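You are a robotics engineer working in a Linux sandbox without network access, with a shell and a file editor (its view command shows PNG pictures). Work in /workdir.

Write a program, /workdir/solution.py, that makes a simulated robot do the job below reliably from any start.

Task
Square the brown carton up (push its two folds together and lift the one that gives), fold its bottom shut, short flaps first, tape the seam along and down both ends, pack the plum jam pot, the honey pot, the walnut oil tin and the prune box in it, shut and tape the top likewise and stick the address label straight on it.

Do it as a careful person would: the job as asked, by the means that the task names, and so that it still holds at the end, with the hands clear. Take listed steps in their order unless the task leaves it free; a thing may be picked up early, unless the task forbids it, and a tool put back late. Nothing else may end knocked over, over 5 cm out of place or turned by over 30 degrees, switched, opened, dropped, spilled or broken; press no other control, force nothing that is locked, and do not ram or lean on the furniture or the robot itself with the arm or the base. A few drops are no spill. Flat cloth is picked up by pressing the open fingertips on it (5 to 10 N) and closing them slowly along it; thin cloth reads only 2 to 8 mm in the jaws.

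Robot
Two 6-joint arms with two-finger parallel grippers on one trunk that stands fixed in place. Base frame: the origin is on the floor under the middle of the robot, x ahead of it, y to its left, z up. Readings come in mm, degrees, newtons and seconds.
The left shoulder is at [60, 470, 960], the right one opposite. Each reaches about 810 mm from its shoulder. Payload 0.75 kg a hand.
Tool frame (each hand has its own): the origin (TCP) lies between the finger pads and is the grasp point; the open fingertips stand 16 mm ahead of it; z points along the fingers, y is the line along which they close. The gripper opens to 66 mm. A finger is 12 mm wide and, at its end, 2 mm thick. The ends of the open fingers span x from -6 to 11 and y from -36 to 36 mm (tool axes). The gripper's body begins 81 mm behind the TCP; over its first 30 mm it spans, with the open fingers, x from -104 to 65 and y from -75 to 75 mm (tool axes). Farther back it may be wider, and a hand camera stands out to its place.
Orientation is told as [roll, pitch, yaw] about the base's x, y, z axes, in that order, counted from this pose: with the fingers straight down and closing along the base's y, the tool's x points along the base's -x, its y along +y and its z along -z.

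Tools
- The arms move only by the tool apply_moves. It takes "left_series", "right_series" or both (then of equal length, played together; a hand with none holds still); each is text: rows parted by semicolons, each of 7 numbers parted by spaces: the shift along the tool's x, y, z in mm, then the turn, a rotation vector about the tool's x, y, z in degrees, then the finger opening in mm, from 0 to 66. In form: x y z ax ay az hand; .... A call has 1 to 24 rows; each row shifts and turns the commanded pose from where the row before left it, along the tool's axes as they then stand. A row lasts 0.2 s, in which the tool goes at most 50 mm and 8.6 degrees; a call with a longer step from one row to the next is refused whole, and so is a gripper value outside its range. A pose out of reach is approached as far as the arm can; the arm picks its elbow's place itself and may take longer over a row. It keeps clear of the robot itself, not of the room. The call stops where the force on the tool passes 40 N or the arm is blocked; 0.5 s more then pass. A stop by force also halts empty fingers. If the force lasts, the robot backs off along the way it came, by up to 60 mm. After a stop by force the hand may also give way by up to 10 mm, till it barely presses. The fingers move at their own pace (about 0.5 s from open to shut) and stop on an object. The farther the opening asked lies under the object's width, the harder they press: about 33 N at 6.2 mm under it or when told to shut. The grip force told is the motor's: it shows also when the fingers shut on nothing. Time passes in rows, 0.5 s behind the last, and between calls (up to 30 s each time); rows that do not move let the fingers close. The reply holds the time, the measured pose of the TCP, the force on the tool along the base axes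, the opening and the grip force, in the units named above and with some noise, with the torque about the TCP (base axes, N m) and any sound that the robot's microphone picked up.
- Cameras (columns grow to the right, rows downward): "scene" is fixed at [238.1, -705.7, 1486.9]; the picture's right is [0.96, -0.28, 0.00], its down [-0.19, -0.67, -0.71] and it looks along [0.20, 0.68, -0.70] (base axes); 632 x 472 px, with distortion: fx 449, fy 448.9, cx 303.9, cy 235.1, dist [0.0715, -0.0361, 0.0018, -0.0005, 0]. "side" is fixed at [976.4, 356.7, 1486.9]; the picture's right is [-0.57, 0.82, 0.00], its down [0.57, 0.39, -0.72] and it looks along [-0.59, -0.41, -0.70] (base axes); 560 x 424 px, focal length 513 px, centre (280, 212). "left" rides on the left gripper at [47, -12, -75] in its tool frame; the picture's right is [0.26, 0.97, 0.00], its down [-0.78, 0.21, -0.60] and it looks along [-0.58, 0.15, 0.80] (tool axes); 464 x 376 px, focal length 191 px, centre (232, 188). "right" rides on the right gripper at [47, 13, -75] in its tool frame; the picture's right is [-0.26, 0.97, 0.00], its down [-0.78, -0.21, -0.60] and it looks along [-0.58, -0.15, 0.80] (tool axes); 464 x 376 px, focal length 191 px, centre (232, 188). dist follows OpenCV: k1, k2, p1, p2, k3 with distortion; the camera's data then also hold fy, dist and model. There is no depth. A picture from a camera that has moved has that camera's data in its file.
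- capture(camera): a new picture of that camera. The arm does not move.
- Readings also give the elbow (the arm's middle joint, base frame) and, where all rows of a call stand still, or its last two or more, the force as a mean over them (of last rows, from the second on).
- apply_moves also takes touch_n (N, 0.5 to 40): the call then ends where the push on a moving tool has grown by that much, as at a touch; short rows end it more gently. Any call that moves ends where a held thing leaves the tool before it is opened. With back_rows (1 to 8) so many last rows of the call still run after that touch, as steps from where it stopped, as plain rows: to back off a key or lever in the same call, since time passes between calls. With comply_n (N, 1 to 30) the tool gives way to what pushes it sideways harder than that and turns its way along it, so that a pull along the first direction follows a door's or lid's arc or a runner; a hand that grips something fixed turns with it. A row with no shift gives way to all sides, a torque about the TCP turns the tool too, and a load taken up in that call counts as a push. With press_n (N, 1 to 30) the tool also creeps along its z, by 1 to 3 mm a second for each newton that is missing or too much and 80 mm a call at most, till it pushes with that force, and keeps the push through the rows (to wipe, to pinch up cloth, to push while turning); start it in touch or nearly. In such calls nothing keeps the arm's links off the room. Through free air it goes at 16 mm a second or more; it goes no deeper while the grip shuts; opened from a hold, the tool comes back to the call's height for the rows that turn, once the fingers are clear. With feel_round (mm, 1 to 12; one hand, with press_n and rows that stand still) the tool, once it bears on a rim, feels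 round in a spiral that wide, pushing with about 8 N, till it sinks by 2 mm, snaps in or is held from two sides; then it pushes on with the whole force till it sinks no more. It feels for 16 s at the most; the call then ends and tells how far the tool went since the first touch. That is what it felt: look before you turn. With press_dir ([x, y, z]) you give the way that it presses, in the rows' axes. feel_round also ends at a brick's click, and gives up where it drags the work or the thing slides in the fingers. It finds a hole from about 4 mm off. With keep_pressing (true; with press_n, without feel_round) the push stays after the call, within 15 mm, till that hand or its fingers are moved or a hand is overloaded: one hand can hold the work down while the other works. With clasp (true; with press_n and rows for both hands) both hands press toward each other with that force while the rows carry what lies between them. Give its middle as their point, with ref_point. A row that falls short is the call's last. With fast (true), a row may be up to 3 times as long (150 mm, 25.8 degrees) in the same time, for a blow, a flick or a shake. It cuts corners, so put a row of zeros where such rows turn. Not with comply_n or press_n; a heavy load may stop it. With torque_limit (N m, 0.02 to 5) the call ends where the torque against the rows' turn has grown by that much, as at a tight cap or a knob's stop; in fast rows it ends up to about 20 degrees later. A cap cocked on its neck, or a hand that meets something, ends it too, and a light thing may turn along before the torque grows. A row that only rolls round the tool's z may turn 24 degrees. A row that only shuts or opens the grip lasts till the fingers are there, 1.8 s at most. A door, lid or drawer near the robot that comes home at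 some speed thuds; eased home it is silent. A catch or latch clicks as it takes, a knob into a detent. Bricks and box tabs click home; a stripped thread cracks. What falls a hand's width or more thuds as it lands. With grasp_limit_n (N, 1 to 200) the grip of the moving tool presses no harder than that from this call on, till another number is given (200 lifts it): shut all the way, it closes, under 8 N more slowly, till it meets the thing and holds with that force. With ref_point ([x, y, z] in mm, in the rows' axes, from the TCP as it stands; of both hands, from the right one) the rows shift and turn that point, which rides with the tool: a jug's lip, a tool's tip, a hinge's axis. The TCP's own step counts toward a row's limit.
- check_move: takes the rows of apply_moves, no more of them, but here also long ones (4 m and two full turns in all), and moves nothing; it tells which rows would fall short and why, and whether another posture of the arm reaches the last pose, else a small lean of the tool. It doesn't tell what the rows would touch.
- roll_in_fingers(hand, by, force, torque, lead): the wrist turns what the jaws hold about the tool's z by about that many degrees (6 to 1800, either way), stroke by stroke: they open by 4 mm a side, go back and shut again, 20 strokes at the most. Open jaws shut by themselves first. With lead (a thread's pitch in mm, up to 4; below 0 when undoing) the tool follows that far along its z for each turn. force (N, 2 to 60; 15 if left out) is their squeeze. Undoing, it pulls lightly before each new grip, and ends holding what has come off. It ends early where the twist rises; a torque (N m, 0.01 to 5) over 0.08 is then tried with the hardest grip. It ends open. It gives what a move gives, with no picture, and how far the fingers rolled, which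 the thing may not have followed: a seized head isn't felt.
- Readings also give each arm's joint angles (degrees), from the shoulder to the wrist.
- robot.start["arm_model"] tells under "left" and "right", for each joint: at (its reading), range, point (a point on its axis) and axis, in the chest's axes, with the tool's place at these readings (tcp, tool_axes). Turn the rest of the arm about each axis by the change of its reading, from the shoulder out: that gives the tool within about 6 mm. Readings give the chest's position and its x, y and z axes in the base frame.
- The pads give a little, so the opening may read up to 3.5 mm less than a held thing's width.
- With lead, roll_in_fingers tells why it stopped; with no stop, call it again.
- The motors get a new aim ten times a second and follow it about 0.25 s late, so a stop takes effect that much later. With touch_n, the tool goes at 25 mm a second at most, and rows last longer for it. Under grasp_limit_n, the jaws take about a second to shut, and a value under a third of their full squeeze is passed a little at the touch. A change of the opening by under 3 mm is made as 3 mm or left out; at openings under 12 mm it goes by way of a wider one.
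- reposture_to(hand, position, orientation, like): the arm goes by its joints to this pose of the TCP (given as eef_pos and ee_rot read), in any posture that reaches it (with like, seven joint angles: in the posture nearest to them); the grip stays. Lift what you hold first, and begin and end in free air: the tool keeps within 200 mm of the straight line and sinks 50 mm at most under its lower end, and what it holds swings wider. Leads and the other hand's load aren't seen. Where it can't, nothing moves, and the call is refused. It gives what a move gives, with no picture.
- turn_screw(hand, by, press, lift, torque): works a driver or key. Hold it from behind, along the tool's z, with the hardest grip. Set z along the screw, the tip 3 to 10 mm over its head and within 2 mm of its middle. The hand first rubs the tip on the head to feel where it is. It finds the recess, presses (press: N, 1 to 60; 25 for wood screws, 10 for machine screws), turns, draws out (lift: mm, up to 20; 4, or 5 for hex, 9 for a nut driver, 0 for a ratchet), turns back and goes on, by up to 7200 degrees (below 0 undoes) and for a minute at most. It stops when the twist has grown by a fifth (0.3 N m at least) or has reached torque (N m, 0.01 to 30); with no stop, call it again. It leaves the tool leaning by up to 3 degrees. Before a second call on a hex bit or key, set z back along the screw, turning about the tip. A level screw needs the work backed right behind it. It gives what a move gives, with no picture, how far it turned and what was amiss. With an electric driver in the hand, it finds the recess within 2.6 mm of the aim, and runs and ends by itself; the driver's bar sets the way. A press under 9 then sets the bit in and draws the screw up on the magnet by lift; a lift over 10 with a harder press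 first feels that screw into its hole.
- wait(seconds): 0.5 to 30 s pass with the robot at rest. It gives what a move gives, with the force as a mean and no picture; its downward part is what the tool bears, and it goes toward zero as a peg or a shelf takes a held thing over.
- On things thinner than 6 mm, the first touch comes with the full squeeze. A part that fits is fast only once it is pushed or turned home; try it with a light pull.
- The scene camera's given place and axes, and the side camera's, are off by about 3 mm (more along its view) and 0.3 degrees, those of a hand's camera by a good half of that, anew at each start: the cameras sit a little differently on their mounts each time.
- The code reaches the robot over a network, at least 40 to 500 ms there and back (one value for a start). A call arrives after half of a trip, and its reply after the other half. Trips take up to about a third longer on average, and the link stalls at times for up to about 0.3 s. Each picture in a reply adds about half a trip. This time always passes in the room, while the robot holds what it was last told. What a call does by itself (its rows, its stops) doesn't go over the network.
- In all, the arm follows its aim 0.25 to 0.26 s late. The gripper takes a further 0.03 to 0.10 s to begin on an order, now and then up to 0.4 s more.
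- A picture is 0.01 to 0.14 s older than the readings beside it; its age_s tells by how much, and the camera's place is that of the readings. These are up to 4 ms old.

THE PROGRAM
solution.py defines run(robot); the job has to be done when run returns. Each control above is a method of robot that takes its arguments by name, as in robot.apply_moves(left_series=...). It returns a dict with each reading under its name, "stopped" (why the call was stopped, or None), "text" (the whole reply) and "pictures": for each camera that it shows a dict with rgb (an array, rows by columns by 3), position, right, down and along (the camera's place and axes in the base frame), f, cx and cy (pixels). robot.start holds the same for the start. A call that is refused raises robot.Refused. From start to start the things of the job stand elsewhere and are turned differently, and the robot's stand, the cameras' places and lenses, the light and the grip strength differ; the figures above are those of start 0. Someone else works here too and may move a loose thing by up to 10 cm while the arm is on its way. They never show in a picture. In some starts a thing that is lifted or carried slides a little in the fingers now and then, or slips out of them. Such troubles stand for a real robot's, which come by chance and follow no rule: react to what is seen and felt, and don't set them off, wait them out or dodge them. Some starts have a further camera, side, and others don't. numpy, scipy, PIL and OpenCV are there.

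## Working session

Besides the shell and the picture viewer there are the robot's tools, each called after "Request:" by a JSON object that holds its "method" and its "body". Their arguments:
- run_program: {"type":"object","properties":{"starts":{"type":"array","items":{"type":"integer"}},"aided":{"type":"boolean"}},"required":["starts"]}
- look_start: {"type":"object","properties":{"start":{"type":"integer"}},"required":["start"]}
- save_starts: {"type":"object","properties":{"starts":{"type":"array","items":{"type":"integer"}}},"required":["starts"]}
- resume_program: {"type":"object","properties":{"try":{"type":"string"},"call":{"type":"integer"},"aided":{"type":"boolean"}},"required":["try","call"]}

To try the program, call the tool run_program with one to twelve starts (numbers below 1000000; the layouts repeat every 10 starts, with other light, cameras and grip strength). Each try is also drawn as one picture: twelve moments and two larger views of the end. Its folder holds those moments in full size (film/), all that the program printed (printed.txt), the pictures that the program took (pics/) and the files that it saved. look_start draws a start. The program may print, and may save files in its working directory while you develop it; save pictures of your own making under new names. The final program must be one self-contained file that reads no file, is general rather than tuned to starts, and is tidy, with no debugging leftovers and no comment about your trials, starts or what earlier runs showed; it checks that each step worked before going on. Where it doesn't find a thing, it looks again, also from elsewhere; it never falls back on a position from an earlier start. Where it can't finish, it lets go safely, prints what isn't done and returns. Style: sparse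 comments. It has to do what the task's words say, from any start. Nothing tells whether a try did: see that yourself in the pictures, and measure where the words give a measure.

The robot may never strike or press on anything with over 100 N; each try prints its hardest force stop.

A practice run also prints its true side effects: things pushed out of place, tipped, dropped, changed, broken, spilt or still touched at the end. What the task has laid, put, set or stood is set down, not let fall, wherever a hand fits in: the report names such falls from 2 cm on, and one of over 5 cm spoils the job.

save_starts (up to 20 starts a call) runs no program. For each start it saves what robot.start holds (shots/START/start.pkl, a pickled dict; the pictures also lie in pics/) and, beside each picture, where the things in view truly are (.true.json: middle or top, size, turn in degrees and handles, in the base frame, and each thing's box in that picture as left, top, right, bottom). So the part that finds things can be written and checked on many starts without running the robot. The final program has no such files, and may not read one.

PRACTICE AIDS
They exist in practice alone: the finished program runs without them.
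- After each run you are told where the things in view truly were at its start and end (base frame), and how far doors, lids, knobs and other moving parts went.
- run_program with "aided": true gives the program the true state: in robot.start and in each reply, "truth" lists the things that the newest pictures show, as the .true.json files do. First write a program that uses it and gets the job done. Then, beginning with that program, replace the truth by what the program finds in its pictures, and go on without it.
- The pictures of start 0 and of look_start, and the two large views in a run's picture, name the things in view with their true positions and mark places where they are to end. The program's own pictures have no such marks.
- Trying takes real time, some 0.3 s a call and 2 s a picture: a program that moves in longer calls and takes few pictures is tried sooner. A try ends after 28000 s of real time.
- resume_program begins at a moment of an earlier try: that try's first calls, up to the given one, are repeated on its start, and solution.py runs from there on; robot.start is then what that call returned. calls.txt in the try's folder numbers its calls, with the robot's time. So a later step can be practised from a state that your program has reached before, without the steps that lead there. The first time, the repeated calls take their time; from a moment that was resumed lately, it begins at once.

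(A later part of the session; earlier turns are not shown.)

View /workdir/tmp/b.png

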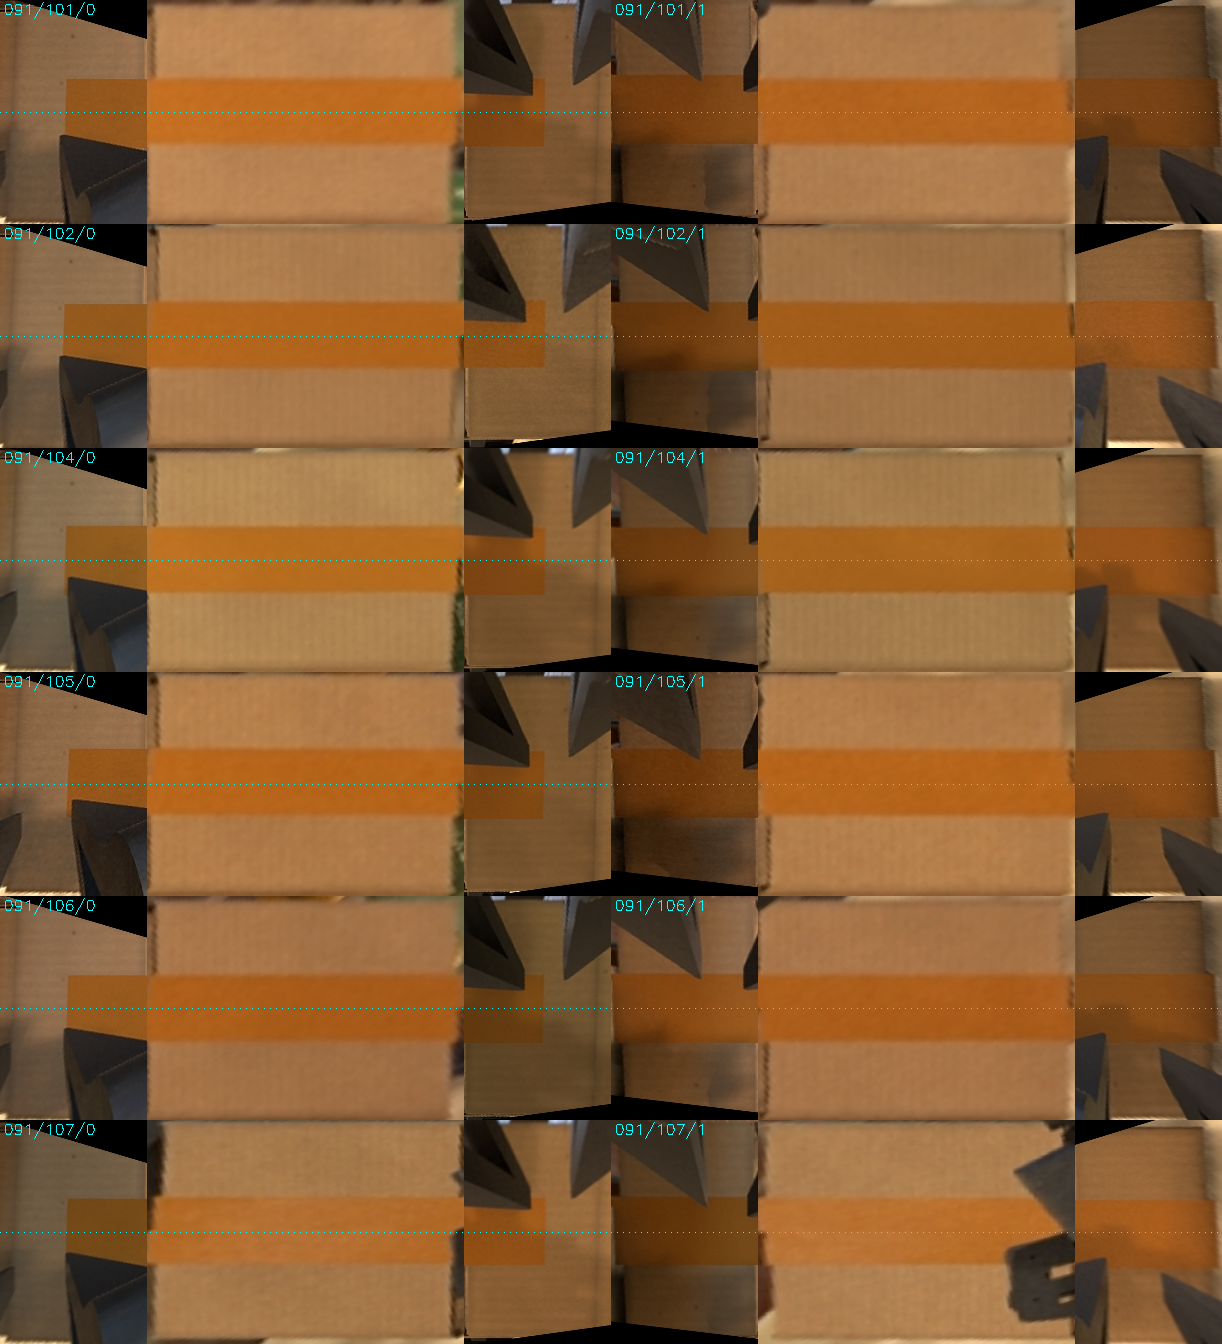

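View /workdir/tmp/a.png

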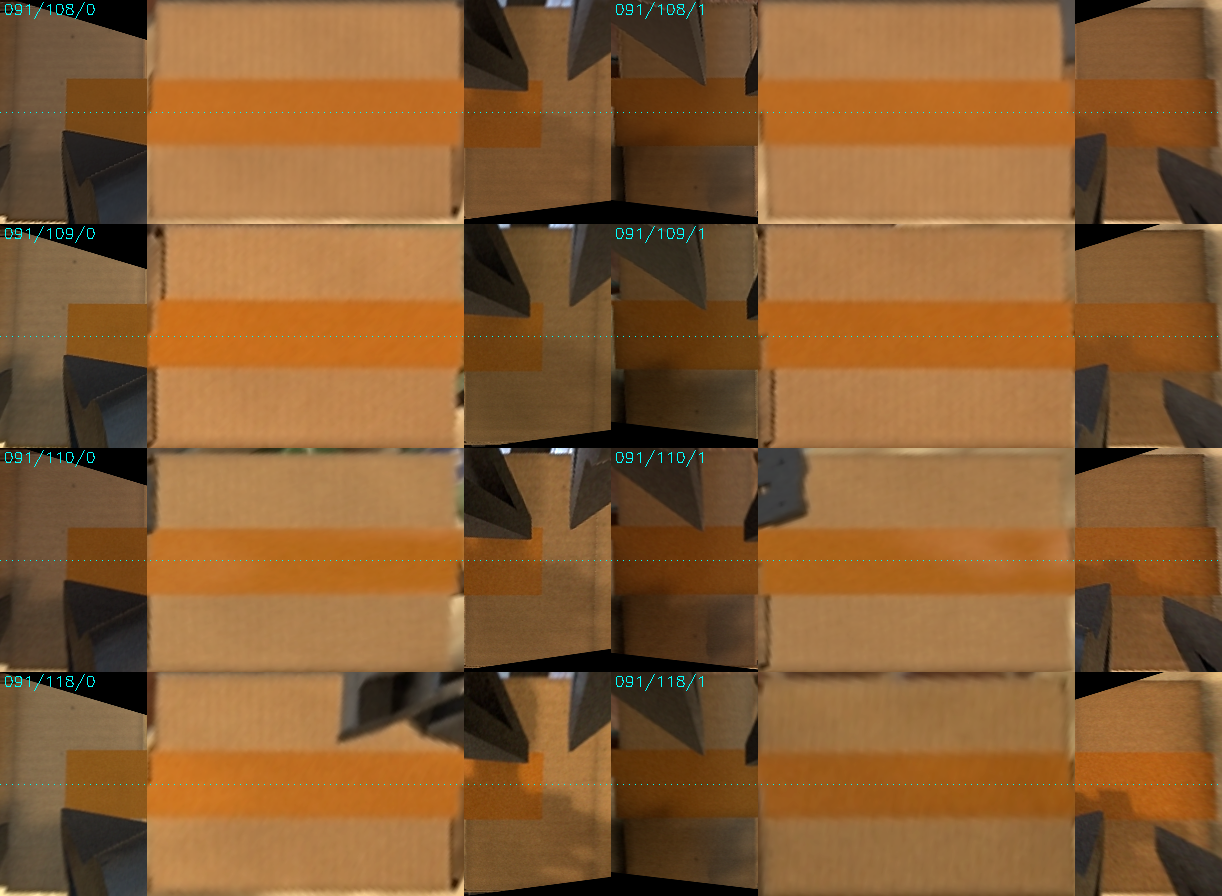

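```bash
cd /workdir && cat dev/build.py; cat src/a_geometry.py src/b_arm.py
```

```text
import glob
open('/workdir/tmp/final.py','w').write('\n\n'.join(open(f).read() for f in sorted(glob.glob('/workdir/src/*.py'))))
import contextlib
import itertools
import re

import cv2
import numpy as np
from scipy import ndimage, sparse
from scipy.optimize import least_squares
from scipy.sparse.csgraph import dijkstra
from scipy.spatial.distance import cdist
from scipy.spatial.transform import Rotation

X, Y, Z = np.eye(3)
DOWN = np.diag([-1.0, 1.0, -1.0])


class Failure(Exception):
    """A step cannot be done."""


def require(condition, complaint):
    if not condition:
        raise Failure(complaint)


def persist(attempt, complaint, tries=3):
    require(any(attempt() for _ in range(tries)), complaint)


def vec(*values):
    return np.array(values, float)


def unit(v):
    return np.asarray(v, float) / np.linalg.norm(v, axis=-1, keepdims=True)


def norm(v):
    return np.linalg.norm(v, axis=-1)


def sind(angle):
    return np.sin(np.radians(angle))


def cosd(angle):
    return np.cos(np.radians(angle))


def atand(y, x):
    return np.degrees(np.arctan2(y, x))


def wrap(angle, period=360.0):
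    return (angle + period / 2) % period - period / 2


def rot_x(angle):
    c, s = cosd(angle), sind(angle)
    return np.array([[1, 0, 0], [0, c, -s], [0, s, c]])


def rot_y(angle):
    c, s = cosd(angle), sind(angle)
    return np.array([[c, 0, s], [0, 1, 0], [-s, 0, c]])


def rot_z(angle):
    c, s = cosd(angle), sind(angle)
    return np.array([[c, -s, 0], [s, c, 0], [0, 0, 1]])


def from_rotvec(degrees):
    return cv2.Rodrigues(np.radians(np.asarray(degrees, float)))[0]


def to_rotvec(matrix):
    return np.degrees(Rotation.from_matrix(matrix).as_rotvec())


def heading(azimuth, elevation=0.0):
    return vec(cosd(azimuth) * cosd(elevation), sind(azimuth) * cosd(elevation), sind(elevation))


def axes(z, x=None, y=None):
    """Rotation with the given z axis and its x (or y) axis as near as possible to the one given."""
    z = unit(z)
    y = unit(np.cross(z, x)) if y is None else unit(y - z * np.dot(y, z))
    return np.column_stack([np.cross(y, z), y, z])


class Pose:
    def __init__(self, p=(0, 0, 0), R=np.eye(3)):
        self.p, self.R = np.array(p, float), np.array(R, float)

    def __matmul__(self, other):
        if isinstance(other, Pose):
            return Pose(self.p + self.R @ other.p, self.R @ other.R)
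        return np.asarray(other, float) @ self.R.T + self.p

    def __add__(self, shift):
        return Pose(self.p + shift, self.R)

    def __sub__(self, shift):
        return Pose(self.p - shift, self.R)

    @property
    def inv(self):
        return Pose(-self.R.T @ self.p, self.R.T)

    @property
    def yaw(self):
        return atand(self.R[1, 0], self.R[0, 0])

    def ahead(self, distance):
        return self + distance * self.R[:, 2]

    def turned(self, rotvec, about):
        R = from_rotvec(rotvec)
        return Pose(about + R @ (self.p - about), R @ self.R)

    def toward(self, other, share):
        turn = to_rotvec(self.R.T @ other.R)
        return Pose(self.p + share * (other.p - self.p), self.R @ from_rotvec(share * turn))

    def gap(self, other):
        return norm(other.p - self.p), norm(to_rotvec(self.R.T @ other.R))

    @staticmethod
    def small(six):
        return Pose(six[:3], from_rotvec(six[3:]))

    @staticmethod
    def placing(local, point, R):
        """The pose with rotation R that brings its point `local` to `point`."""
        return Pose(point - R @ np.asarray(local, float), R)
JOINTS = [0, 1, 3, 4, 5, 6]
TIP = vec(2.5, 0, 16)
OPEN = 66.0
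STIFFNESS = vec(1.1, 4.6, 4.3, 0.8, 1.5, 0.15)  # N m per degree


def block(*spans, step=20):
    """Points spread through a box."""
    ticks = [np.linspace(low, high, int(np.ceil(abs(high - low) / step)) + 1) for low, high in spans]
    return np.stack(np.meshgrid(*ticks, indexing='ij'), -1).reshape(-1, 3)


PALM = [block((-25, 25), (-75, 75), (-105, -80), step=26), block((-40, 22), (-22, 22), (-200, -100), step=33),
        block((-106, -55), (-30, 30), (-140, -95), step=30), block((38, 64), (-24, 24), (-96, -70), step=26)]
FINGER = np.vstack([block((-5 - 25 * k, 9 + 21 * k), (5 * k, 2 + 24 * k), (z, z), step=30)
                    for z in np.arange(16, -66, -10) for k in [min(1, (16 - z) / 60)]])


def at_tip(point, R):
    return Pose.placing(TIP, point, R)


def slanted(azimuth, elevation):
    return axes(heading(azimuth, elevation), x=-Z)


def dense(poses, speed=20.0, turn=6.0):
    """The poses with more between them."""
    filled = [poses[0]]
    for start, goal in zip(poses, poses[1:]):
        steps = int((np.array(start.gap(goal)) / (speed, turn)).max()) + 1
        filled += [start.toward(goal, k / steps) for k in range(1, steps + 1)]
    return filled


def fingers(grip):
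    return [(FINGER + Y * grip / 2) * vec(1, side, 1) for side in (1, -1)]


def hand_points(grip):
    return np.vstack(PALM + fingers(grip))


class Arm:
    """Kinematics and state of one arm. Poses are true ones unless they are called nominal."""

    def __init__(self, name, model, chest):
        self.name = name
        points, joint_axes = np.array(model['point'])[JOINTS], np.array(model['axis'])[JOINTS]
        self.range = np.array(model['range'])[JOINTS]
        self.sign = np.sign(joint_axes[0, 2])
        self.shoulder = points[1] + chest
        at = np.array(model['at'])[JOINTS]
        self.upper = (rot_z(self.sign * at[0]) @ rot_y(at[1])).T @ (points[2] - points[1]) * vec(1, 0, 1)
        self.fore = norm(points[4] - points[2])
        self.hand = norm(model['tcp'] - points[4])
        self.offsets, self.base, self.mount = np.zeros(6), Pose(), Pose()
        self.grip, self.adrift = OPEN, False
        self.unload()

    def unload(self):
        self.push_at, self.load = TIP, np.zeros((0, 3))

    def links(self, q):
        """Nominal elbow, wrist and tool pose."""
        swing = rot_z(self.sign * q[0])
        forearm = swing @ rot_y(q[1] + q[2])
        elbow = self.shoulder + swing @ rot_y(q[1]) @ self.upper
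        wrist = elbow + self.fore * forearm[:, 2]
        R = forearm @ rot_z(self.sign * q[3]) @ rot_y(q[4]) @ rot_z(self.sign * q[5])
        return elbow, wrist, Pose(wrist + self.hand * R[:, 2], R)

    def nominal(self, q):
        return self.links(q)[2]

    def pose_at(self, q):
        return self.base @ self.nominal(q + self.offsets)

    def shell(self, q, grip):
        """Balls that stand for the hand and the arm's links: centres and radii."""
        elbow, wrist, tool = self.links(q + self.offsets)
        hand = tool @ np.vstack([hand_points(grip), self.load])
        links = np.vstack([np.linspace(self.shoulder, elbow, 8), np.linspace(elbow, wrist, 10)])
        return self.base @ np.vstack([hand, links]), np.r_[np.zeros(len(hand)), np.full(len(links), 40.0)]

    def bodies(self, hand_only=False):
        """Convex parts of the arm as it stands."""
        parts = [self.pose @ part for part in fingers(self.width)]
        if hand_only:
            return parts
        joints = self.base @ np.array([self.shoulder, *self.links(self.q + self.offsets)[:2]])
        ball = 38 * unit(block((-1, 1), (-1, 1), (-1, 1), step=0.7))
        return parts + [self.pose @ part for part in PALM] + [np.vstack([a + ball, b + ball]) for a, b in zip(joints, joints[1:])]

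    def nominal_solutions(self, pose):
        w = pose.p - self.hand * pose.R[:, 2] - self.shoulder
        upper, reach = norm(self.upper), norm(w)
        cosine = (reach ** 2 - upper ** 2 - self.fore ** 2) / (2 * upper * self.fore)
        if abs(cosine) > 1:
            return []
        bend, crook = np.degrees(np.arccos(cosine)), atand(self.upper[0], self.upper[2])
        swing = atand(w[1], w[0])
        q1 = atand(norm(w[:2]), w[2]) - atand(self.fore * sind(bend), upper + self.fore * cosine) - crook
        M = (rot_z(swing) @ rot_y(q1 + bend + crook)).T @ pose.R
        a, b, c = atand(M[1, 2], M[0, 2]), atand(norm(M[:2, 2]), M[2, 2]), atand(M[2, 1], -M[2, 0])
        s = self.sign
        return [vec(s * swing, q1, bend + crook, s * wrap(a + flip), -b if flip else b, s * wrap(c + flip))
                for flip in (0, 180)]

    def margin(self, q):
        """Degrees to the nearest joint limit or to the stretched elbow."""
        return min((q - self.range[:, 0]).min(), (self.range[:, 1] - q).min(), q[2] - 15)

    def solutions(self, pose):
        found = [wrap(q - self.offsets) for q in self.nominal_solutions(self.base.inv @ pose)]
        return [q for q in found if self.margin(q) > 1]

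    def joints_for(self, pose, near):
        return min(self.solutions(pose), key=lambda q: norm(q - near), default=None)

    def track(self, poses, q):
        """Joints along closely spaced poses, or None where the arm cannot follow them."""
        path = []
        for pose in poses:
            following = self.joints_for(pose, q)
            if following is None or np.abs(following - q).max() > 50:
                return None
            q = following
            path.append(q)
        return path

    def can_follow(self, route):
        poses = dense(route)
        return any(self.track(poses, q) for q in self.solutions(poses[0]))

    def within_reach(self, pose, reach, axis, about):
        """The pose turned about an axis by as much as it takes to bring the wrist this near the shoulder."""
        turned = [pose.turned(angle * axis, about) for angle in range(0, 45, 2)]
        return next((each for each in turned if norm(each.ahead(-self.hand).p - self.shoulder) < reach), turned[-1])

    def read(self, reply):
        get = lambda key: reply[f'{self.name}_{key}']
        R = Rotation.from_euler('xyz', get('ee_rot'), degrees=True).as_matrix() @ DOWN
        self.reading = Pose(get('eef_pos'), R)
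        self.q = np.array(get('joint angles'))[JOINTS]
        self.pose = self.pose_at(self.q)
        self.force = np.array(reply.get(f'{self.name}_mean force', get('contact_force')))
        self.width = get('grip_width')

    def forget_aim(self, sent=None):
        self.aim_q, self.sent = self.q.copy(), sent or self.reading
        self.push, self.lag, self.slip = np.zeros(3), np.zeros(3), np.zeros(6)

    @property
    def aim(self):
        return self.pose_at(self.aim_q)

    def strain(self, q, push):
        """How far the soft joints must be aimed beyond q for the hand to push with this force."""
        if not push.any():
            return 0
        point = self.pose_at(q) @ self.push_at
        return vec(*[(self.pose_at(q + 0.1 * step) @ self.push_at - point) @ push for step in np.eye(6)]) / 1.745 / STIFFNESS

    def sag(self, q):
        """How far weight and friction leave the joints from their aim."""
        elbow, wrist, tool = self.links(q)
        outward = heading(self.sign * q[0])
        load = (0.55 * (elbow - self.shoulder) + 0.35 * (wrist - elbow) + 0.3 * (tool.p - wrist)) @ outward / 300
        friction = vec(0, 0.2 + 0.85 * abs(load), 0.42, 0.2, 0.2, 0.15)
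        return vec(0, 1.7 * load - 0.45, 0.25, 0, 0, 0) - friction * self.slip

    def stairs(self, path):
        """The path with shoulder and elbow moving in turn where their friction would add up."""
        steps, last = [], self.aim_q
        for goal, *rest in path:
            change = goal - last
            if change[1] * change[2] < 0 and min(last[2], goal[2]) < 62:
                parts = int(abs(change[2]) / 2) + 1
                ease = np.sign(change) * vec(0, 0.15, 0.15, 0, 0, 0)
                first, second = np.eye(6)[[1, 2] if change[1] < 0 else [2, 1]]
                for q in np.linspace(last, goal, parts + 1)[1:]:
                    steps += [(q - second * (change / parts + ease), *rest)] * 2 + [(q - first * ease, *rest)] * 2
            else:
                steps.append((goal, *rest))
            last = goal
        return steps

    def commands(self, steps):
        """Nominal poses and grips to command for these steps, after the present one."""
        commands, self.lag = [(self.sent, self.grip)], np.zeros(3)
        for q, self.grip, self.push in steps:
            self.slip = np.clip(self.slip + np.clip((q - self.aim_q) / 0.15, -1, 1), -1, 1)
            self.aim_q = q
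            commands.append((self.nominal(q + self.strain(q, self.push) - self.sag(q)), self.grip))
        return commands

    def row(self, pose, grip):
        step = self.sent.inv @ pose
        six = np.round(np.r_[step.p, to_rotvec(step.R)], 3)
        self.sent = self.sent @ Pose.small(six)
        return ' '.join(f'{value:.3f}' for value in (*six, grip)), self.sent


class Body:
    """Both arms, with the motions that the job is made of."""

    def __init__(self, robot):
        self.robot = robot
        start = robot.start
        chest = np.round(start['chest position'])
        self.arms = [Arm(name, start['arm_model'][name], chest) for name in ('left', 'right')]
        self.left, self.right = self.arms
        for arm in self.arms:
            arm.read(start)
            arm.forget_aim()

    def call(self, control, **arguments):
        try:
            reply = getattr(self.robot, control)(**arguments)
        except self.robot.Refused as refusal:
            raise Failure(f'{control} was refused: {refusal}')
        if 'left_eef_pos' in reply:
            for arm in self.arms:
                arm.read(reply)
        return reply

    def play(self, paths, **options):
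        """Runs paths {arm: [(joints, grip, push), ...]} of equal length. Returns False if something is in the way.

        Friction in a stretched arm can pass for a force, so a stopped path is taken up again while it makes headway."""
        held = {arm: [(arm.aim_q, arm.grip, arm.push)] for arm in self.arms if arm not in paths}
        for attempt in range(5):
            halt = self.send({arm: arm.stairs(path) if attempt and held else path for arm, path in paths.items()}, **options)
            if not halt:
                return True
            if held:
                self.send(held)
            done = min(np.argmin([norm(q - arm.q) for q, _, _ in path]) for arm, path in paths.items())
            if attempt and not done or 'left the tool' in halt:
                break
            paths = {arm: path[done:] for arm, path in paths.items()}
        return False

    def send(self, paths, **options):
        """Turns paths into rows and runs them. Returns why they ended early, if they did."""
        commands = {arm: arm.commands(path) for arm, path in paths.items()}
        rows = {arm: [] for arm in paths}
        for legs in zip(*[zip(own, own[1:]) for own in commands.values()]):
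            parts = int((np.array([start.gap(goal) for (start, _), (goal, _) in legs]) / (48, 8.3)).max()) + 1
            for arm, ((start, _), (goal, grip)) in zip(paths, legs):
                rows[arm] += [arm.row(start.toward(goal, k / parts), grip) for k in range(1, parts + 1)]
        for first in range(0, max(map(len, rows.values())), 24):
            series = {f'{arm.name}_series': '; '.join(text for text, _ in own[first:first + 24]) for arm, own in rows.items()}
            reply = self.call('apply_moves', **series, **options)
            if reply['stopped']:
                for arm in self.arms:
                    arm.forget_aim()
                return reply['stopped']
            short = re.search(r'(\w+) hand out of reach.*?row (\d+)(?:.*?short by (\d+))?', reply['text'])
            if short:
                for arm, own in rows.items():
                    far = arm.name == short[1] and int(short[3] or 99) > 9
                    arm.forget_aim(arm.nominal(arm.q - arm.sag(arm.q)) if far else own[first + int(short[2]) - 1][1])
                    arm.adrift = True
                return 'out of reach'
        return None

    def follow(self, routes, speed=30.0, turn=6.0, rest=0, **options):
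        """Straight moves of all arms in step through waypoints: poses, (pose, grip) or (pose, grip, push)."""
        routes = {arm: route if isinstance(route, list) else [route] for arm, route in routes.items()}
        paths = {arm: [(arm.aim_q, arm.grip, arm.push)] for arm in routes}
        for waypoints in zip(*routes.values()):
            legs, steps = {}, 1
            for arm, waypoint in zip(routes, waypoints):
                q, *held = paths[arm][-1]
                goal, *given = waypoint if isinstance(waypoint, tuple) else (waypoint,)
                grip, push = given + held[len(given):]
                legs[arm] = arm.pose_at(q), goal, grip, push
                distance, angle = arm.pose_at(q).gap(goal)
                steps = max(steps, int(np.ceil(max(distance / speed, angle / turn, norm(push - held[1]) / 2.5) - 1e-3)))
            shares = np.arange(1, steps + 1) / steps
            for arm, (start, goal, grip, push) in legs.items():
                q, _, pushed = paths[arm][-1]
                path = arm.track([start.toward(goal, share) for share in shares], q)
                if path is None:
                    raise Failure(f'the {arm.name} hand cannot reach {np.round(goal.p)}')
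                paths[arm] += [(q, grip, pushed + share * (push - pushed)) for q, share in zip(path, shares)]
        return self.play({arm: path[1:] + path[-1:] * rest for arm, path in paths.items()}, **options)

    def move(self, arm, route, **options):
        return self.follow({arm: route}, **options)

    def set_grip(self, arm, width, **options):
        return self.play({arm: [(arm.aim_q, width, arm.push)]}, **options)

    def press(self, pushes, **options):
        return self.follow({arm: (arm.aim, arm.grip, vec(*push)) for arm, push in pushes.items()}, **options)

    def lead(self, routes, limit=14.0, speed=8.0, free=None, **options):
        """Follows waypoints one call each, aiming ahead by as much as the hands have lagged.

        The first hand's lag along `free` is left alone."""
        routes = {arm: route if isinstance(route, list) else [route] for arm, route in routes.items()}
        for waypoints in zip(*routes.values()):
            goals = {arm: each if isinstance(each, tuple) else (each,) for arm, each in zip(routes, waypoints)}
            lags = {arm: arm.lag for arm in routes}
            if not self.follow({arm: (goal + arm.lag, *rest) for arm, (goal, *rest) in goals.items()}, speed=speed, **options):
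                return False
            for arm, (goal, *_) in goals.items():
                error = goal.p - arm.pose.p
                if free is not None and arm is next(iter(goals)):
                    error -= free * (error @ free)
                lag = lags[arm] + 0.7 * error
                arm.lag = lag * min(1, limit / max(norm(lag), 1e-6))
        return True

    def settle(self, goals, tolerance=1.5, tries=4, **options):
        """Goes to the goals and takes up what the soft joints leave."""
        for _ in range(tries):
            if not self.lead(goals, rest=1, **options):
                return False
            if all(norm(goal.p - arm.pose.p) < tolerance for arm, goal in goals.items()):
                break
        return True

    def back_off(self, arm):
        """Takes a hand up and off what it touches, by the first way that the arm can follow."""
        for back, up in ((50, 70), (20, 70), (60, 30), (0, 50), (50, 0)):
            route = [arm.aim + min(up, 25) * Z, arm.aim.ahead(-back) + up * Z]
            if arm.track(dense([arm.aim, *route]), arm.aim_q):
                return self.move(arm, [(route[0], arm.grip, 0 * Z), route[1]], speed=15)
        return self.press({arm: 0 * Z})

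    def swing(self, arm, goal):
        """Moves by the joints. Rows cannot take the wrist through its straight posture."""
        start = arm.aim_q
        if start[4] * goal[4] < 0:
            before, after = (start + (goal - start) * np.clip((bend * np.sign(goal[4]) - start[4]) / (goal[4] - start[4]), 0, 1)
                             for bend in (-12, 12))
            if not (self.swing(arm, before) and self.reposture(arm, after)):
                return False
        steps = int(np.ceil(np.abs((goal - arm.aim_q) / (4, 4, 4, 6, 6, 7)).max() - 0.01))
        return self.play({arm: [(q, arm.grip, arm.push) for q in np.linspace(arm.aim_q, goal, steps + 1)[1:]]})

    def reposture(self, arm, q):
        """Unlike rows, this sets the command outright, so it also mends one that has got out of step."""
        goal = arm.nominal(q)
        angles = Rotation.from_matrix(goal.R @ DOWN).as_euler('xyz', degrees=True)
        reply = self.call('reposture_to', hand=arm.name, position=goal.p.tolist(), orientation=angles.tolist(),
                          like=np.insert(q, 2, 0).tolist())
        arm.aim_q, arm.sent, arm.adrift = q, goal, False
        if reply['stopped']:
            arm.forget_aim()
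        return not reply['stopped']
```

```bash
cd /workdir && cat src/c_camera.py src/d_carton.py src/e_travel.py
```

```text
class View:
    """A picture with its lens and place. The place of a hand's picture follows the arm's calibration."""

    def __init__(self, picture, arm=None):
        self.rgb, self.arm = np.ascontiguousarray(picture['rgb'][:, :, :3], np.uint8), arm
        self.lens = np.array([[picture['f'], 0, picture['cx']], [0, picture.get('fy', picture['f']), picture['cy']], [0, 0, 1]])
        self.dist = np.array(picture.get('dist', np.zeros(5)), float)
        self.told = Pose(picture['position'], axes(picture['along'], x=picture['right']))
        if arm:
            self.q, self.on_tool = arm.q.copy(), arm.reading.inv @ self.told
        self.locate()

    def locate(self):
        self.pose = self.arm.pose_at(self.q) @ self.arm.mount @ self.on_tool if self.arm else self.told

    def project(self, points):
        """Pixels of points; those behind the camera or far off its axis land outside the picture."""
        local = self.pose.inv @ points
        depth = local[..., 2]
        seen = depth > (0.3 if self.arm else 0.6) * norm(local)
        x, y = (local[..., k] / np.where(seen, depth, 1) for k in (0, 1))
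        if self.dist.any():
            k1, k2, p1, p2, k3 = self.dist
            r2 = x * x + y * y
            gain = 1 + r2 * (k1 + r2 * (k2 + r2 * k3))
            x, y = x * gain + 2 * p1 * x * y + p2 * (r2 + 2 * x * x), y * gain + p1 * (r2 + 2 * y * y) + 2 * p2 * x * y
        pixels = np.stack([x, y], -1) * self.lens.diagonal()[:2] + self.lens[:2, 2]
        return np.where(seen[..., None], pixels, -1000.0)

    def blot_out(self, bodies):
        """Marks the pixels that these convex clouds of points cover as not to be used."""
        free = np.full(self.rgb.shape[:2], 255, np.uint8)
        for points in bodies:
            local = self.pose.inv @ points
            if local[:, 2].max() > 10:
                pixels = local[:, :2] / np.maximum(local[:, 2:], 5) * self.lens[0, 0] + self.lens[:2, 2]
                cv2.fillConvexPoly(free, cv2.convexHull(pixels.astype(np.int32)), 0)
        self.image = np.dstack([cv2.GaussianBlur(self.rgb, (0, 0), 0.6), cv2.erode(free, np.ones((7, 7)))])

    def sample(self, image, points):
        """Values of a picture-sized image at a two-dimensional grid of points; zero outside."""
        pixels = self.project(points).astype(np.float32)
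        return cv2.remap(image, pixels[..., 0], pixels[..., 1], cv2.INTER_LINEAR)


def finger_mask(views):
    """The pixels of a hand's camera that its own open fingers leave free."""
    dark = np.percentile([view.rgb.max(2) for view in views], 80, axis=0)
    dark = dark < 0.5 * np.percentile(dark, 80)
    return 1 - cv2.dilate(dark.astype(np.uint8), np.ones((7, 7)))


def features(view, free):
    """SIFT features of the picture as if it looked straight down: rays (camera axes), descriptors, angles."""
    focal, half = 240, 400
    down = lambda u, v: np.stack([(half - v) / focal, (half - u) / focal, -np.ones_like(u, float)], -1)
    points = view.pose.p + down(*np.meshgrid(np.arange(2 * half), np.arange(2 * half)))
    grey = (255 * (cv2.cvtColor(view.rgb, cv2.COLOR_RGB2GRAY) / 255) ** 0.7).astype(np.uint8)
    mask = cv2.erode(view.sample(free, points), np.ones((7, 7)))
    left, top, width, height = cv2.boundingRect(mask)
    used = np.s_[top:top + height + 1, left:left + width + 1]
    keys, words = cv2.SIFT_create(1500, contrastThreshold=0.012).detectAndCompute(view.sample(grey, points[used]), mask[used])
    if len(keys) < 2:
        return np.zeros((2, 3)) + Z, np.zeros((2, 128), np.float32), np.zeros(2)
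    rays = unit(down(*((np.array([key.pt for key in keys]) + (left, top)).T - 0.25)))
    return rays @ view.pose.R, np.sqrt(words / words.sum(1, keepdims=True)), np.array([key.angle for key in keys], np.float32)


def match_views(views, found):
    """Index pairs of views and the rays of the features that they share."""
    matches = []
    for i, j in itertools.combinations(range(len(views)), 2):
        (rays_i, words_i, angles_i), (rays_j, words_j, angles_j) = found[i], found[j]
        baseline = views[j].pose.p - views[i].pose.p
        if norm(baseline) < 30:
            continue
        likeness = words_i @ words_j.T
        likeness[np.abs(np.abs(angles_i[:, None] - angles_j) - 180) < 155] = 0
        rows, best = np.arange(len(rays_i)), likeness.argmax(1)
        top, mutual = likeness[rows, best], likeness.argmax(0)[best] == rows
        likeness[rows, best] = 0
        normals = unit(np.cross(baseline, rays_i @ views[i].pose.R.T))
        off_plane = np.abs((normals * (rays_j[best] @ views[j].pose.R.T)).sum(1))
        good = mutual & (1 - top < 0.56 * (1 - likeness.max(1))) & (off_plane < 0.25)
        if good.sum() >= 6:
            matches.append(np.c_[np.tile([i, j], (good.sum(), 1)), rays_i[good], rays_j[best[good]]])
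    if not matches:
        raise Failure('the hand cameras show nothing to calibrate the arms on')
    matches = np.vstack(matches)
    return matches[:, 0].astype(int), matches[:, 1].astype(int), matches[:, 2:5], matches[:, 5:]


class Calibration:
    """Joint offsets, arm bases and camera mounts from features that the hands' pictures share."""
    SPREAD = np.tile([1, 0.6, 0.6, 4, 4, 5, 4, 4, 4, 0.3, 0.3, 0.3, 1.5, 1.5, 1.5, 0.2, 0.2, 0.2], 2)

    def __init__(self, arms, views):
        self.arms, self.views = arms, views
        for arm in arms:
            arm.free = finger_mask([view for view in views if view.arm is arm])
        self.i, self.j, self.rays_i, self.rays_j = match_views(views, [features(view, view.arm.free) for view in views])

    def apply(self, values):
        for arm, own in zip(self.arms, values.reshape(2, 18)):
            arm.offsets, arm.mount = own[:6], Pose.small(own[12:])
            arm.base = Pose(arm.shoulder) @ Pose.small(own[6:12]) @ Pose(-arm.shoulder)
        for view in self.views:
            view.locate()
        return np.array([view.pose.p for view in self.views]), np.array([view.pose.R for view in self.views])

    def rays(self, values):
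        places, turns = self.apply(values)
        a, b = np.einsum('nij,nj->ni', turns[self.i], self.rays_i), np.einsum('nij,nj->ni', turns[self.j], self.rays_j)
        return places[self.i], places[self.j] - places[self.i], a, b

    def errors(self, values):
        _, baseline, a, b = self.rays(values)
        return (baseline * np.cross(a, b)).sum(1) / np.hypot(norm(np.cross(baseline, a)), norm(np.cross(baseline, b)))

    def solve(self):
        values = np.zeros(36)
        for scale in (0.08, 0.05, 0.03, 0.02, 0.012, 0.008, 0.005, 0.003, 0.002, 0.002, 0.002, 0.002):
            errors = self.errors(values)
            slopes = np.column_stack([(self.errors(values + 0.01 * step) - errors) / 0.01 for step in np.eye(36)])
            weights = 1 / (1 + (errors / scale) ** 2) ** 2 / max(2 * scale, 0.004) ** 2
            normal = (slopes.T * weights) @ slopes + np.diag(self.SPREAD ** -2.0)
            values = values - np.linalg.solve(normal, (slopes.T * weights) @ errors + values / self.SPREAD ** 2)
        self.values, self.good = values, np.abs(self.errors(values)) < 0.003
        self.covariance = np.linalg.inv(normal)
        return self.good.mean()

    def points(self):
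        place, baseline, a, b = self.rays(self.values)
        normal = np.cross(a, b)
        depth = (np.cross(baseline, b) * normal).sum(1) / (normal * normal).sum(1)
        return (place + a * depth[:, None])[self.good & (depth > 0) & (norm(normal) > 0.15)]
TABLE = 740.0
LENGTH, WIDTH, HEIGHT, FLAP, CARD = 220.0, 150.0, 101.0, 76.0, 3.5
FLOOR = 2 * CARD
LONG, SHORT = ('front', 'back'), ('left', 'right')
TOP, BOTTOM = 1, -1


def panel_edges(width):
    """A wall's creases at its top, its bottom and one side, and a flap's free edges."""
    flat = lambda half, low, high: outline(vec((half, 0, low), (half, 0, high), (-half, 0, high), (-half, 0, low)) - CARD / 2 * Y, 25)
    wall, flap = flat(width / 2 + CARD, -HEIGHT / 2 - 1, HEIGHT / 2 + 1), flat(width / 2 - 3, 0, FLAP)
    return [wall[wall[:, 2] @ inward > 0.5] for inward in (-Z, Z, -X)], flap[flap[:, 2, 2] < 0.5]


PANEL_EDGES = [panel_edges(WIDTH), panel_edges(LENGTH)]
TAPE_EDGES = np.array([((along, 24 * side, 0), 12 * X, side * Y) for along in range(-96, 97, 24) for side in (1, -1)])


class Carton:
    """The carton: z points to its top, x along the seam to its left wall, y to its back wall."""

    def __init__(self, pose, shear=90.0, folds=None, taped=()):
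        self.pose, self.shear, self.taped = pose, shear, taped
        self.folds = {(side, end): 0.0 for side in LONG + SHORT for end in (TOP, BOTTOM)} | (folds or {})

    def but(self, pose=None, shear=None, folds=None, taped=()):
        return Carton(pose or self.pose, shear or self.shear, self.folds | (folds or {}), (*{*self.taped, *taped},))

    def wall(self, side):
        """Frame in the middle of a wall: y points inward."""
        slant = WIDTH / 2 * heading(180 - self.shear)
        middle, turn = {'front': (-slant, 0), 'back': (slant, 180), 'left': (LENGTH / 2 * X, 180 - self.shear),
                        'right': (-LENGTH / 2 * X, -self.shear)}[side]
        return self.pose @ Pose(middle, rot_z(turn)) @ Pose(-CARD / 2 * Y)

    def hinge(self, side, end):
        """Frame in the middle of a crease: y points inward, z along the unfolded flap."""
        return self.wall(side) @ Pose(end * (HEIGHT / 2 - CARD * (side in SHORT)) * Z, rot_y(90 - 90 * end))

    def flap(self, side, end, fold=None):
        return self.hinge(side, end) @ Pose(R=rot_x(-(self.folds[side, end] if fold is None else fold)))

    def panels(self):
        """Frame, half width and the span along z of every wall and flap."""
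        for side in LONG + SHORT:
            half = (LENGTH if side in LONG else WIDTH) / 2
            yield self.wall(side), half, -HEIGHT / 2, HEIGHT / 2
            for end in (TOP, BOTTOM):
                yield self.flap(side, end), half - 3, 0, FLAP

    def points(self, step=300):
        return np.vstack([frame @ block((-half, half), (0, 0), (low, high), step=step) for frame, half, low, high in self.panels()])

    def boxes(self):
        return [(frame @ Pose((low + high) / 2 * Z), vec(half, CARD / 2, (high - low) / 2)) for frame, half, low, high in self.panels()]

    def edges(self, like):
        """The outer edges, without those of taped flaps and the creases that lie flat in the carton `like`."""
        pieces = [placed(self.pose @ Pose(end * (HEIGHT / 2 + 2) * Z), TAPE_EDGES) for end in self.taped]
        for side in LONG + SHORT:
            wall, flap = PANEL_EDGES[side in LONG]
            bent = [abs(like.folds[side, TOP]) > 18, abs(like.folds[side, BOTTOM]) > 18, like.shear > 18 or side in SHORT]
            pieces += [placed(self.wall(side), edges) for edges, shown in zip(wall, bent) if shown]
            pieces += [placed(self.flap(side, end), flap) for end in (TOP, BOTTOM) if end not in self.taped]
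        return np.vstack(pieces)

    def contains(self, pose):
        return self.pose.R[2, 2] > 0.9 and (np.abs((self.pose.inv @ pose.p)[:2]) < (LENGTH / 2, WIDTH / 2)).all()

    def resting(self, gap=0.0):
        """The same carton with its lowest point that far over the table."""
        return self.but(self.pose + (TABLE + gap - self.points()[:, 2].min()) * Z)

    def grasp(self, side, end, along, radius, roll=1, lean=0.0):
        """Tool pose that takes a flap from its free edge."""
        return self.flap(side, end) @ Pose.placing(TIP, vec(along, 0, radius), rot_y(lean) @ axes(-Z, x=roll * X))


GUN = np.vstack([block((-12, 170), (0, 30), (-29, 29), step=25), block((174, 294), (23, 43), (-20, 20), step=25)]
                + [vec(103, 60, side) + 50 * heading(angle) for angle in range(0, 360, 30) for side in (-25, 25)])
LABEL = vec(114, 76)
FURNITURE = [(Pose((800, 0, TABLE - 30)), vec(510, 1000, 30)),  # the table
             (Pose((-100, 0, 813)), vec(280, 700, 30)),  # the robot's platform
             (Pose((640, -170, TABLE), rot_y(20)) @ Pose((100, 0, 200)), vec(100, 240, 220))]  # the back of the bench
PARKING = {'left': at_tip(vec(340, 260, 1020), slanted(-50, -60)), 'right': at_tip(vec(440, -190, 1010), slanted(100, -45))}


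def distance(points, boxes):
    """How far each point is from the nearest box."""
    return np.min([norm(np.maximum(np.abs(frame.inv @ points) - half, 0)) for frame, half in boxes], axis=0)


class Traveller(Body):
    """Finds free ways for the arms among the known things."""

    def __init__(self, robot):
        super().__init__(robot)
        self.things = {}

    def clearance(self, arm, joints):
        """Distance from the arm, at each of these postures, to the things and to the other arm."""
        other = self.right if arm is self.left else self.left
        centres, radii = other.shell(other.aim_q, other.grip)
        shells = [arm.shell(q, arm.grip) for q in joints]
        points, own = np.array([shell[0] for shell in shells]), shells[0][1]
        gaps = np.array([(cdist(each, centres) - radii).min(1) for each in points])
        return (np.minimum(gaps, distance(points, FURNITURE + self.boxes)) - own).min(1)

    @property
    def boxes(self):
        return sum(self.things.values(), [])

    def room(self, arm, pose, lift=0):
        """Distance from the things to the hand, at this pose and as it rises from there."""
        points = pose @ np.vstack([hand_points(arm.grip), arm.load])
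        return distance(points + np.linspace(0 * Z, lift * Z, lift // 15 + 1)[:, None], self.boxes).min()

    def roomy(self, arm, poses, enough, lift=0, elbow=46):
        """Those of the poses within easy reach that leave the hand enough room, or else the most."""
        poses = [pose for pose in poses if any(q[2] > elbow and arm.margin(q) > 4 for q in arm.solutions(pose))]
        require(poses, f'the {arm.name} hand cannot reach so far')
        rooms = [min(enough, self.room(arm, pose, lift)) for pose in poses]
        return [pose for pose, room in zip(poses, rooms) if room > max(rooms) - 1.5]

    def find_way(self, arm, goal, room):
        """Corners of a short way by the joints that keeps this much room, or less only near its ends."""
        ends, random = np.array([arm.aim_q, goal]), np.random.default_rng(0)
        tight = self.clearance(arm, ends)

        def free(joints):
            wanted = np.minimum(room, (tight + cdist(joints[:, :3], ends[:, :3])).min(1) - 2)
            return self.clearance(arm, joints) >= wanted

        def passable(a, b):
            joints = np.linspace(a, b, int(np.abs((b - a) / (1.5, 1.5, 2, 5, 5, 10)).max()) + 2)
            return all(free(joints[k::4]).all() for k in (2, 0, 1, 3) if k < len(joints))

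        if passable(*ends):
            return [goal]
        retreats = [arm.joints_for(arm.pose_at(q).ahead(-back) + up * Z, q)
                    for q in ends for back, up in ((50, 0), (0, 60), (50, 100), (120, 0), (0, 180))]
        strewn = ends[0] + random.random((150, 1)) * (goal - ends[0]) + vec(0, -20, 0, 0, 0, 0) + random.normal(size=(150, 6)) * 22
        strewn[:, 4] = np.sign(goal[4]) * np.maximum(np.abs(strewn[:, 4]), 12)
        corners = np.array([q for q in [*retreats, *strewn] if q is not None and arm.margin(q) > 3 and q[2] > 52])
        corners = np.vstack([ends, corners[free(corners)]])
        weighted = corners * (1, 1, 0.7, 0.4, 0.4, 0.2)
        costs, checked = cdist(weighted, weighted) ** 1.2 + 25, set()
        for _ in range(250):
            before = dijkstra(costs, indices=1, return_predecessors=True)[1]
            if before[0] < 0:
                break
            way = [0]
            while way[-1] != 1:
                way.append(before[way[-1]])
            for leg in zip(way, way[1:]):
                if leg not in checked and not passable(*corners[list(leg)]):
                    costs[leg] = costs[leg[::-1]] = 0
                    break
                checked.add(leg)
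            else:
                return list(corners[way[1:]])
        return None

    def travel(self, arm, *routes, wrist=0):
        """Goes to the start of whichever route of poses suits the arm best, and returns that route."""
        options = []
        for route in routes:
            poses = dense(route if isinstance(route, list) else [route])
            for q in arm.solutions(poses[0]):
                path = arm.track(poses, q)
                if path and wrist * q[4] >= 0:
                    ease = min(20, min(map(arm.margin, path))) + min(20, min(abs(each[4]) for each in path))
                    options.append((ease - norm(q - arm.aim_q) / 60 - 3 * (q[4] * arm.aim_q[4] < 0), q, route))
        for room, (_, q, route) in itertools.product((40, 22), sorted(options, key=lambda option: -option[0])):
            way = self.find_way(arm, q, room)
            if way:
                if not all(self.swing(arm, corner) for corner in way):
                    raise Failure(f'the {arm.name} arm was stopped on its way')
                if arm.adrift:
                    with contextlib.suppress(Failure):
                        self.reposture(arm, q)
                return route
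        raise Failure(f'the {arm.name} arm finds no way to {np.round(poses[0].p)}')

    def park(self, arm):
        self.travel(arm, PARKING[arm.name])

    def approach(self, arm, grip, *routes):
        """Travels with the fingers set to this opening."""
        if grip < arm.grip:
            self.set_grip(arm, grip)
        arm.grip = grip
        return self.travel(arm, *routes)
```

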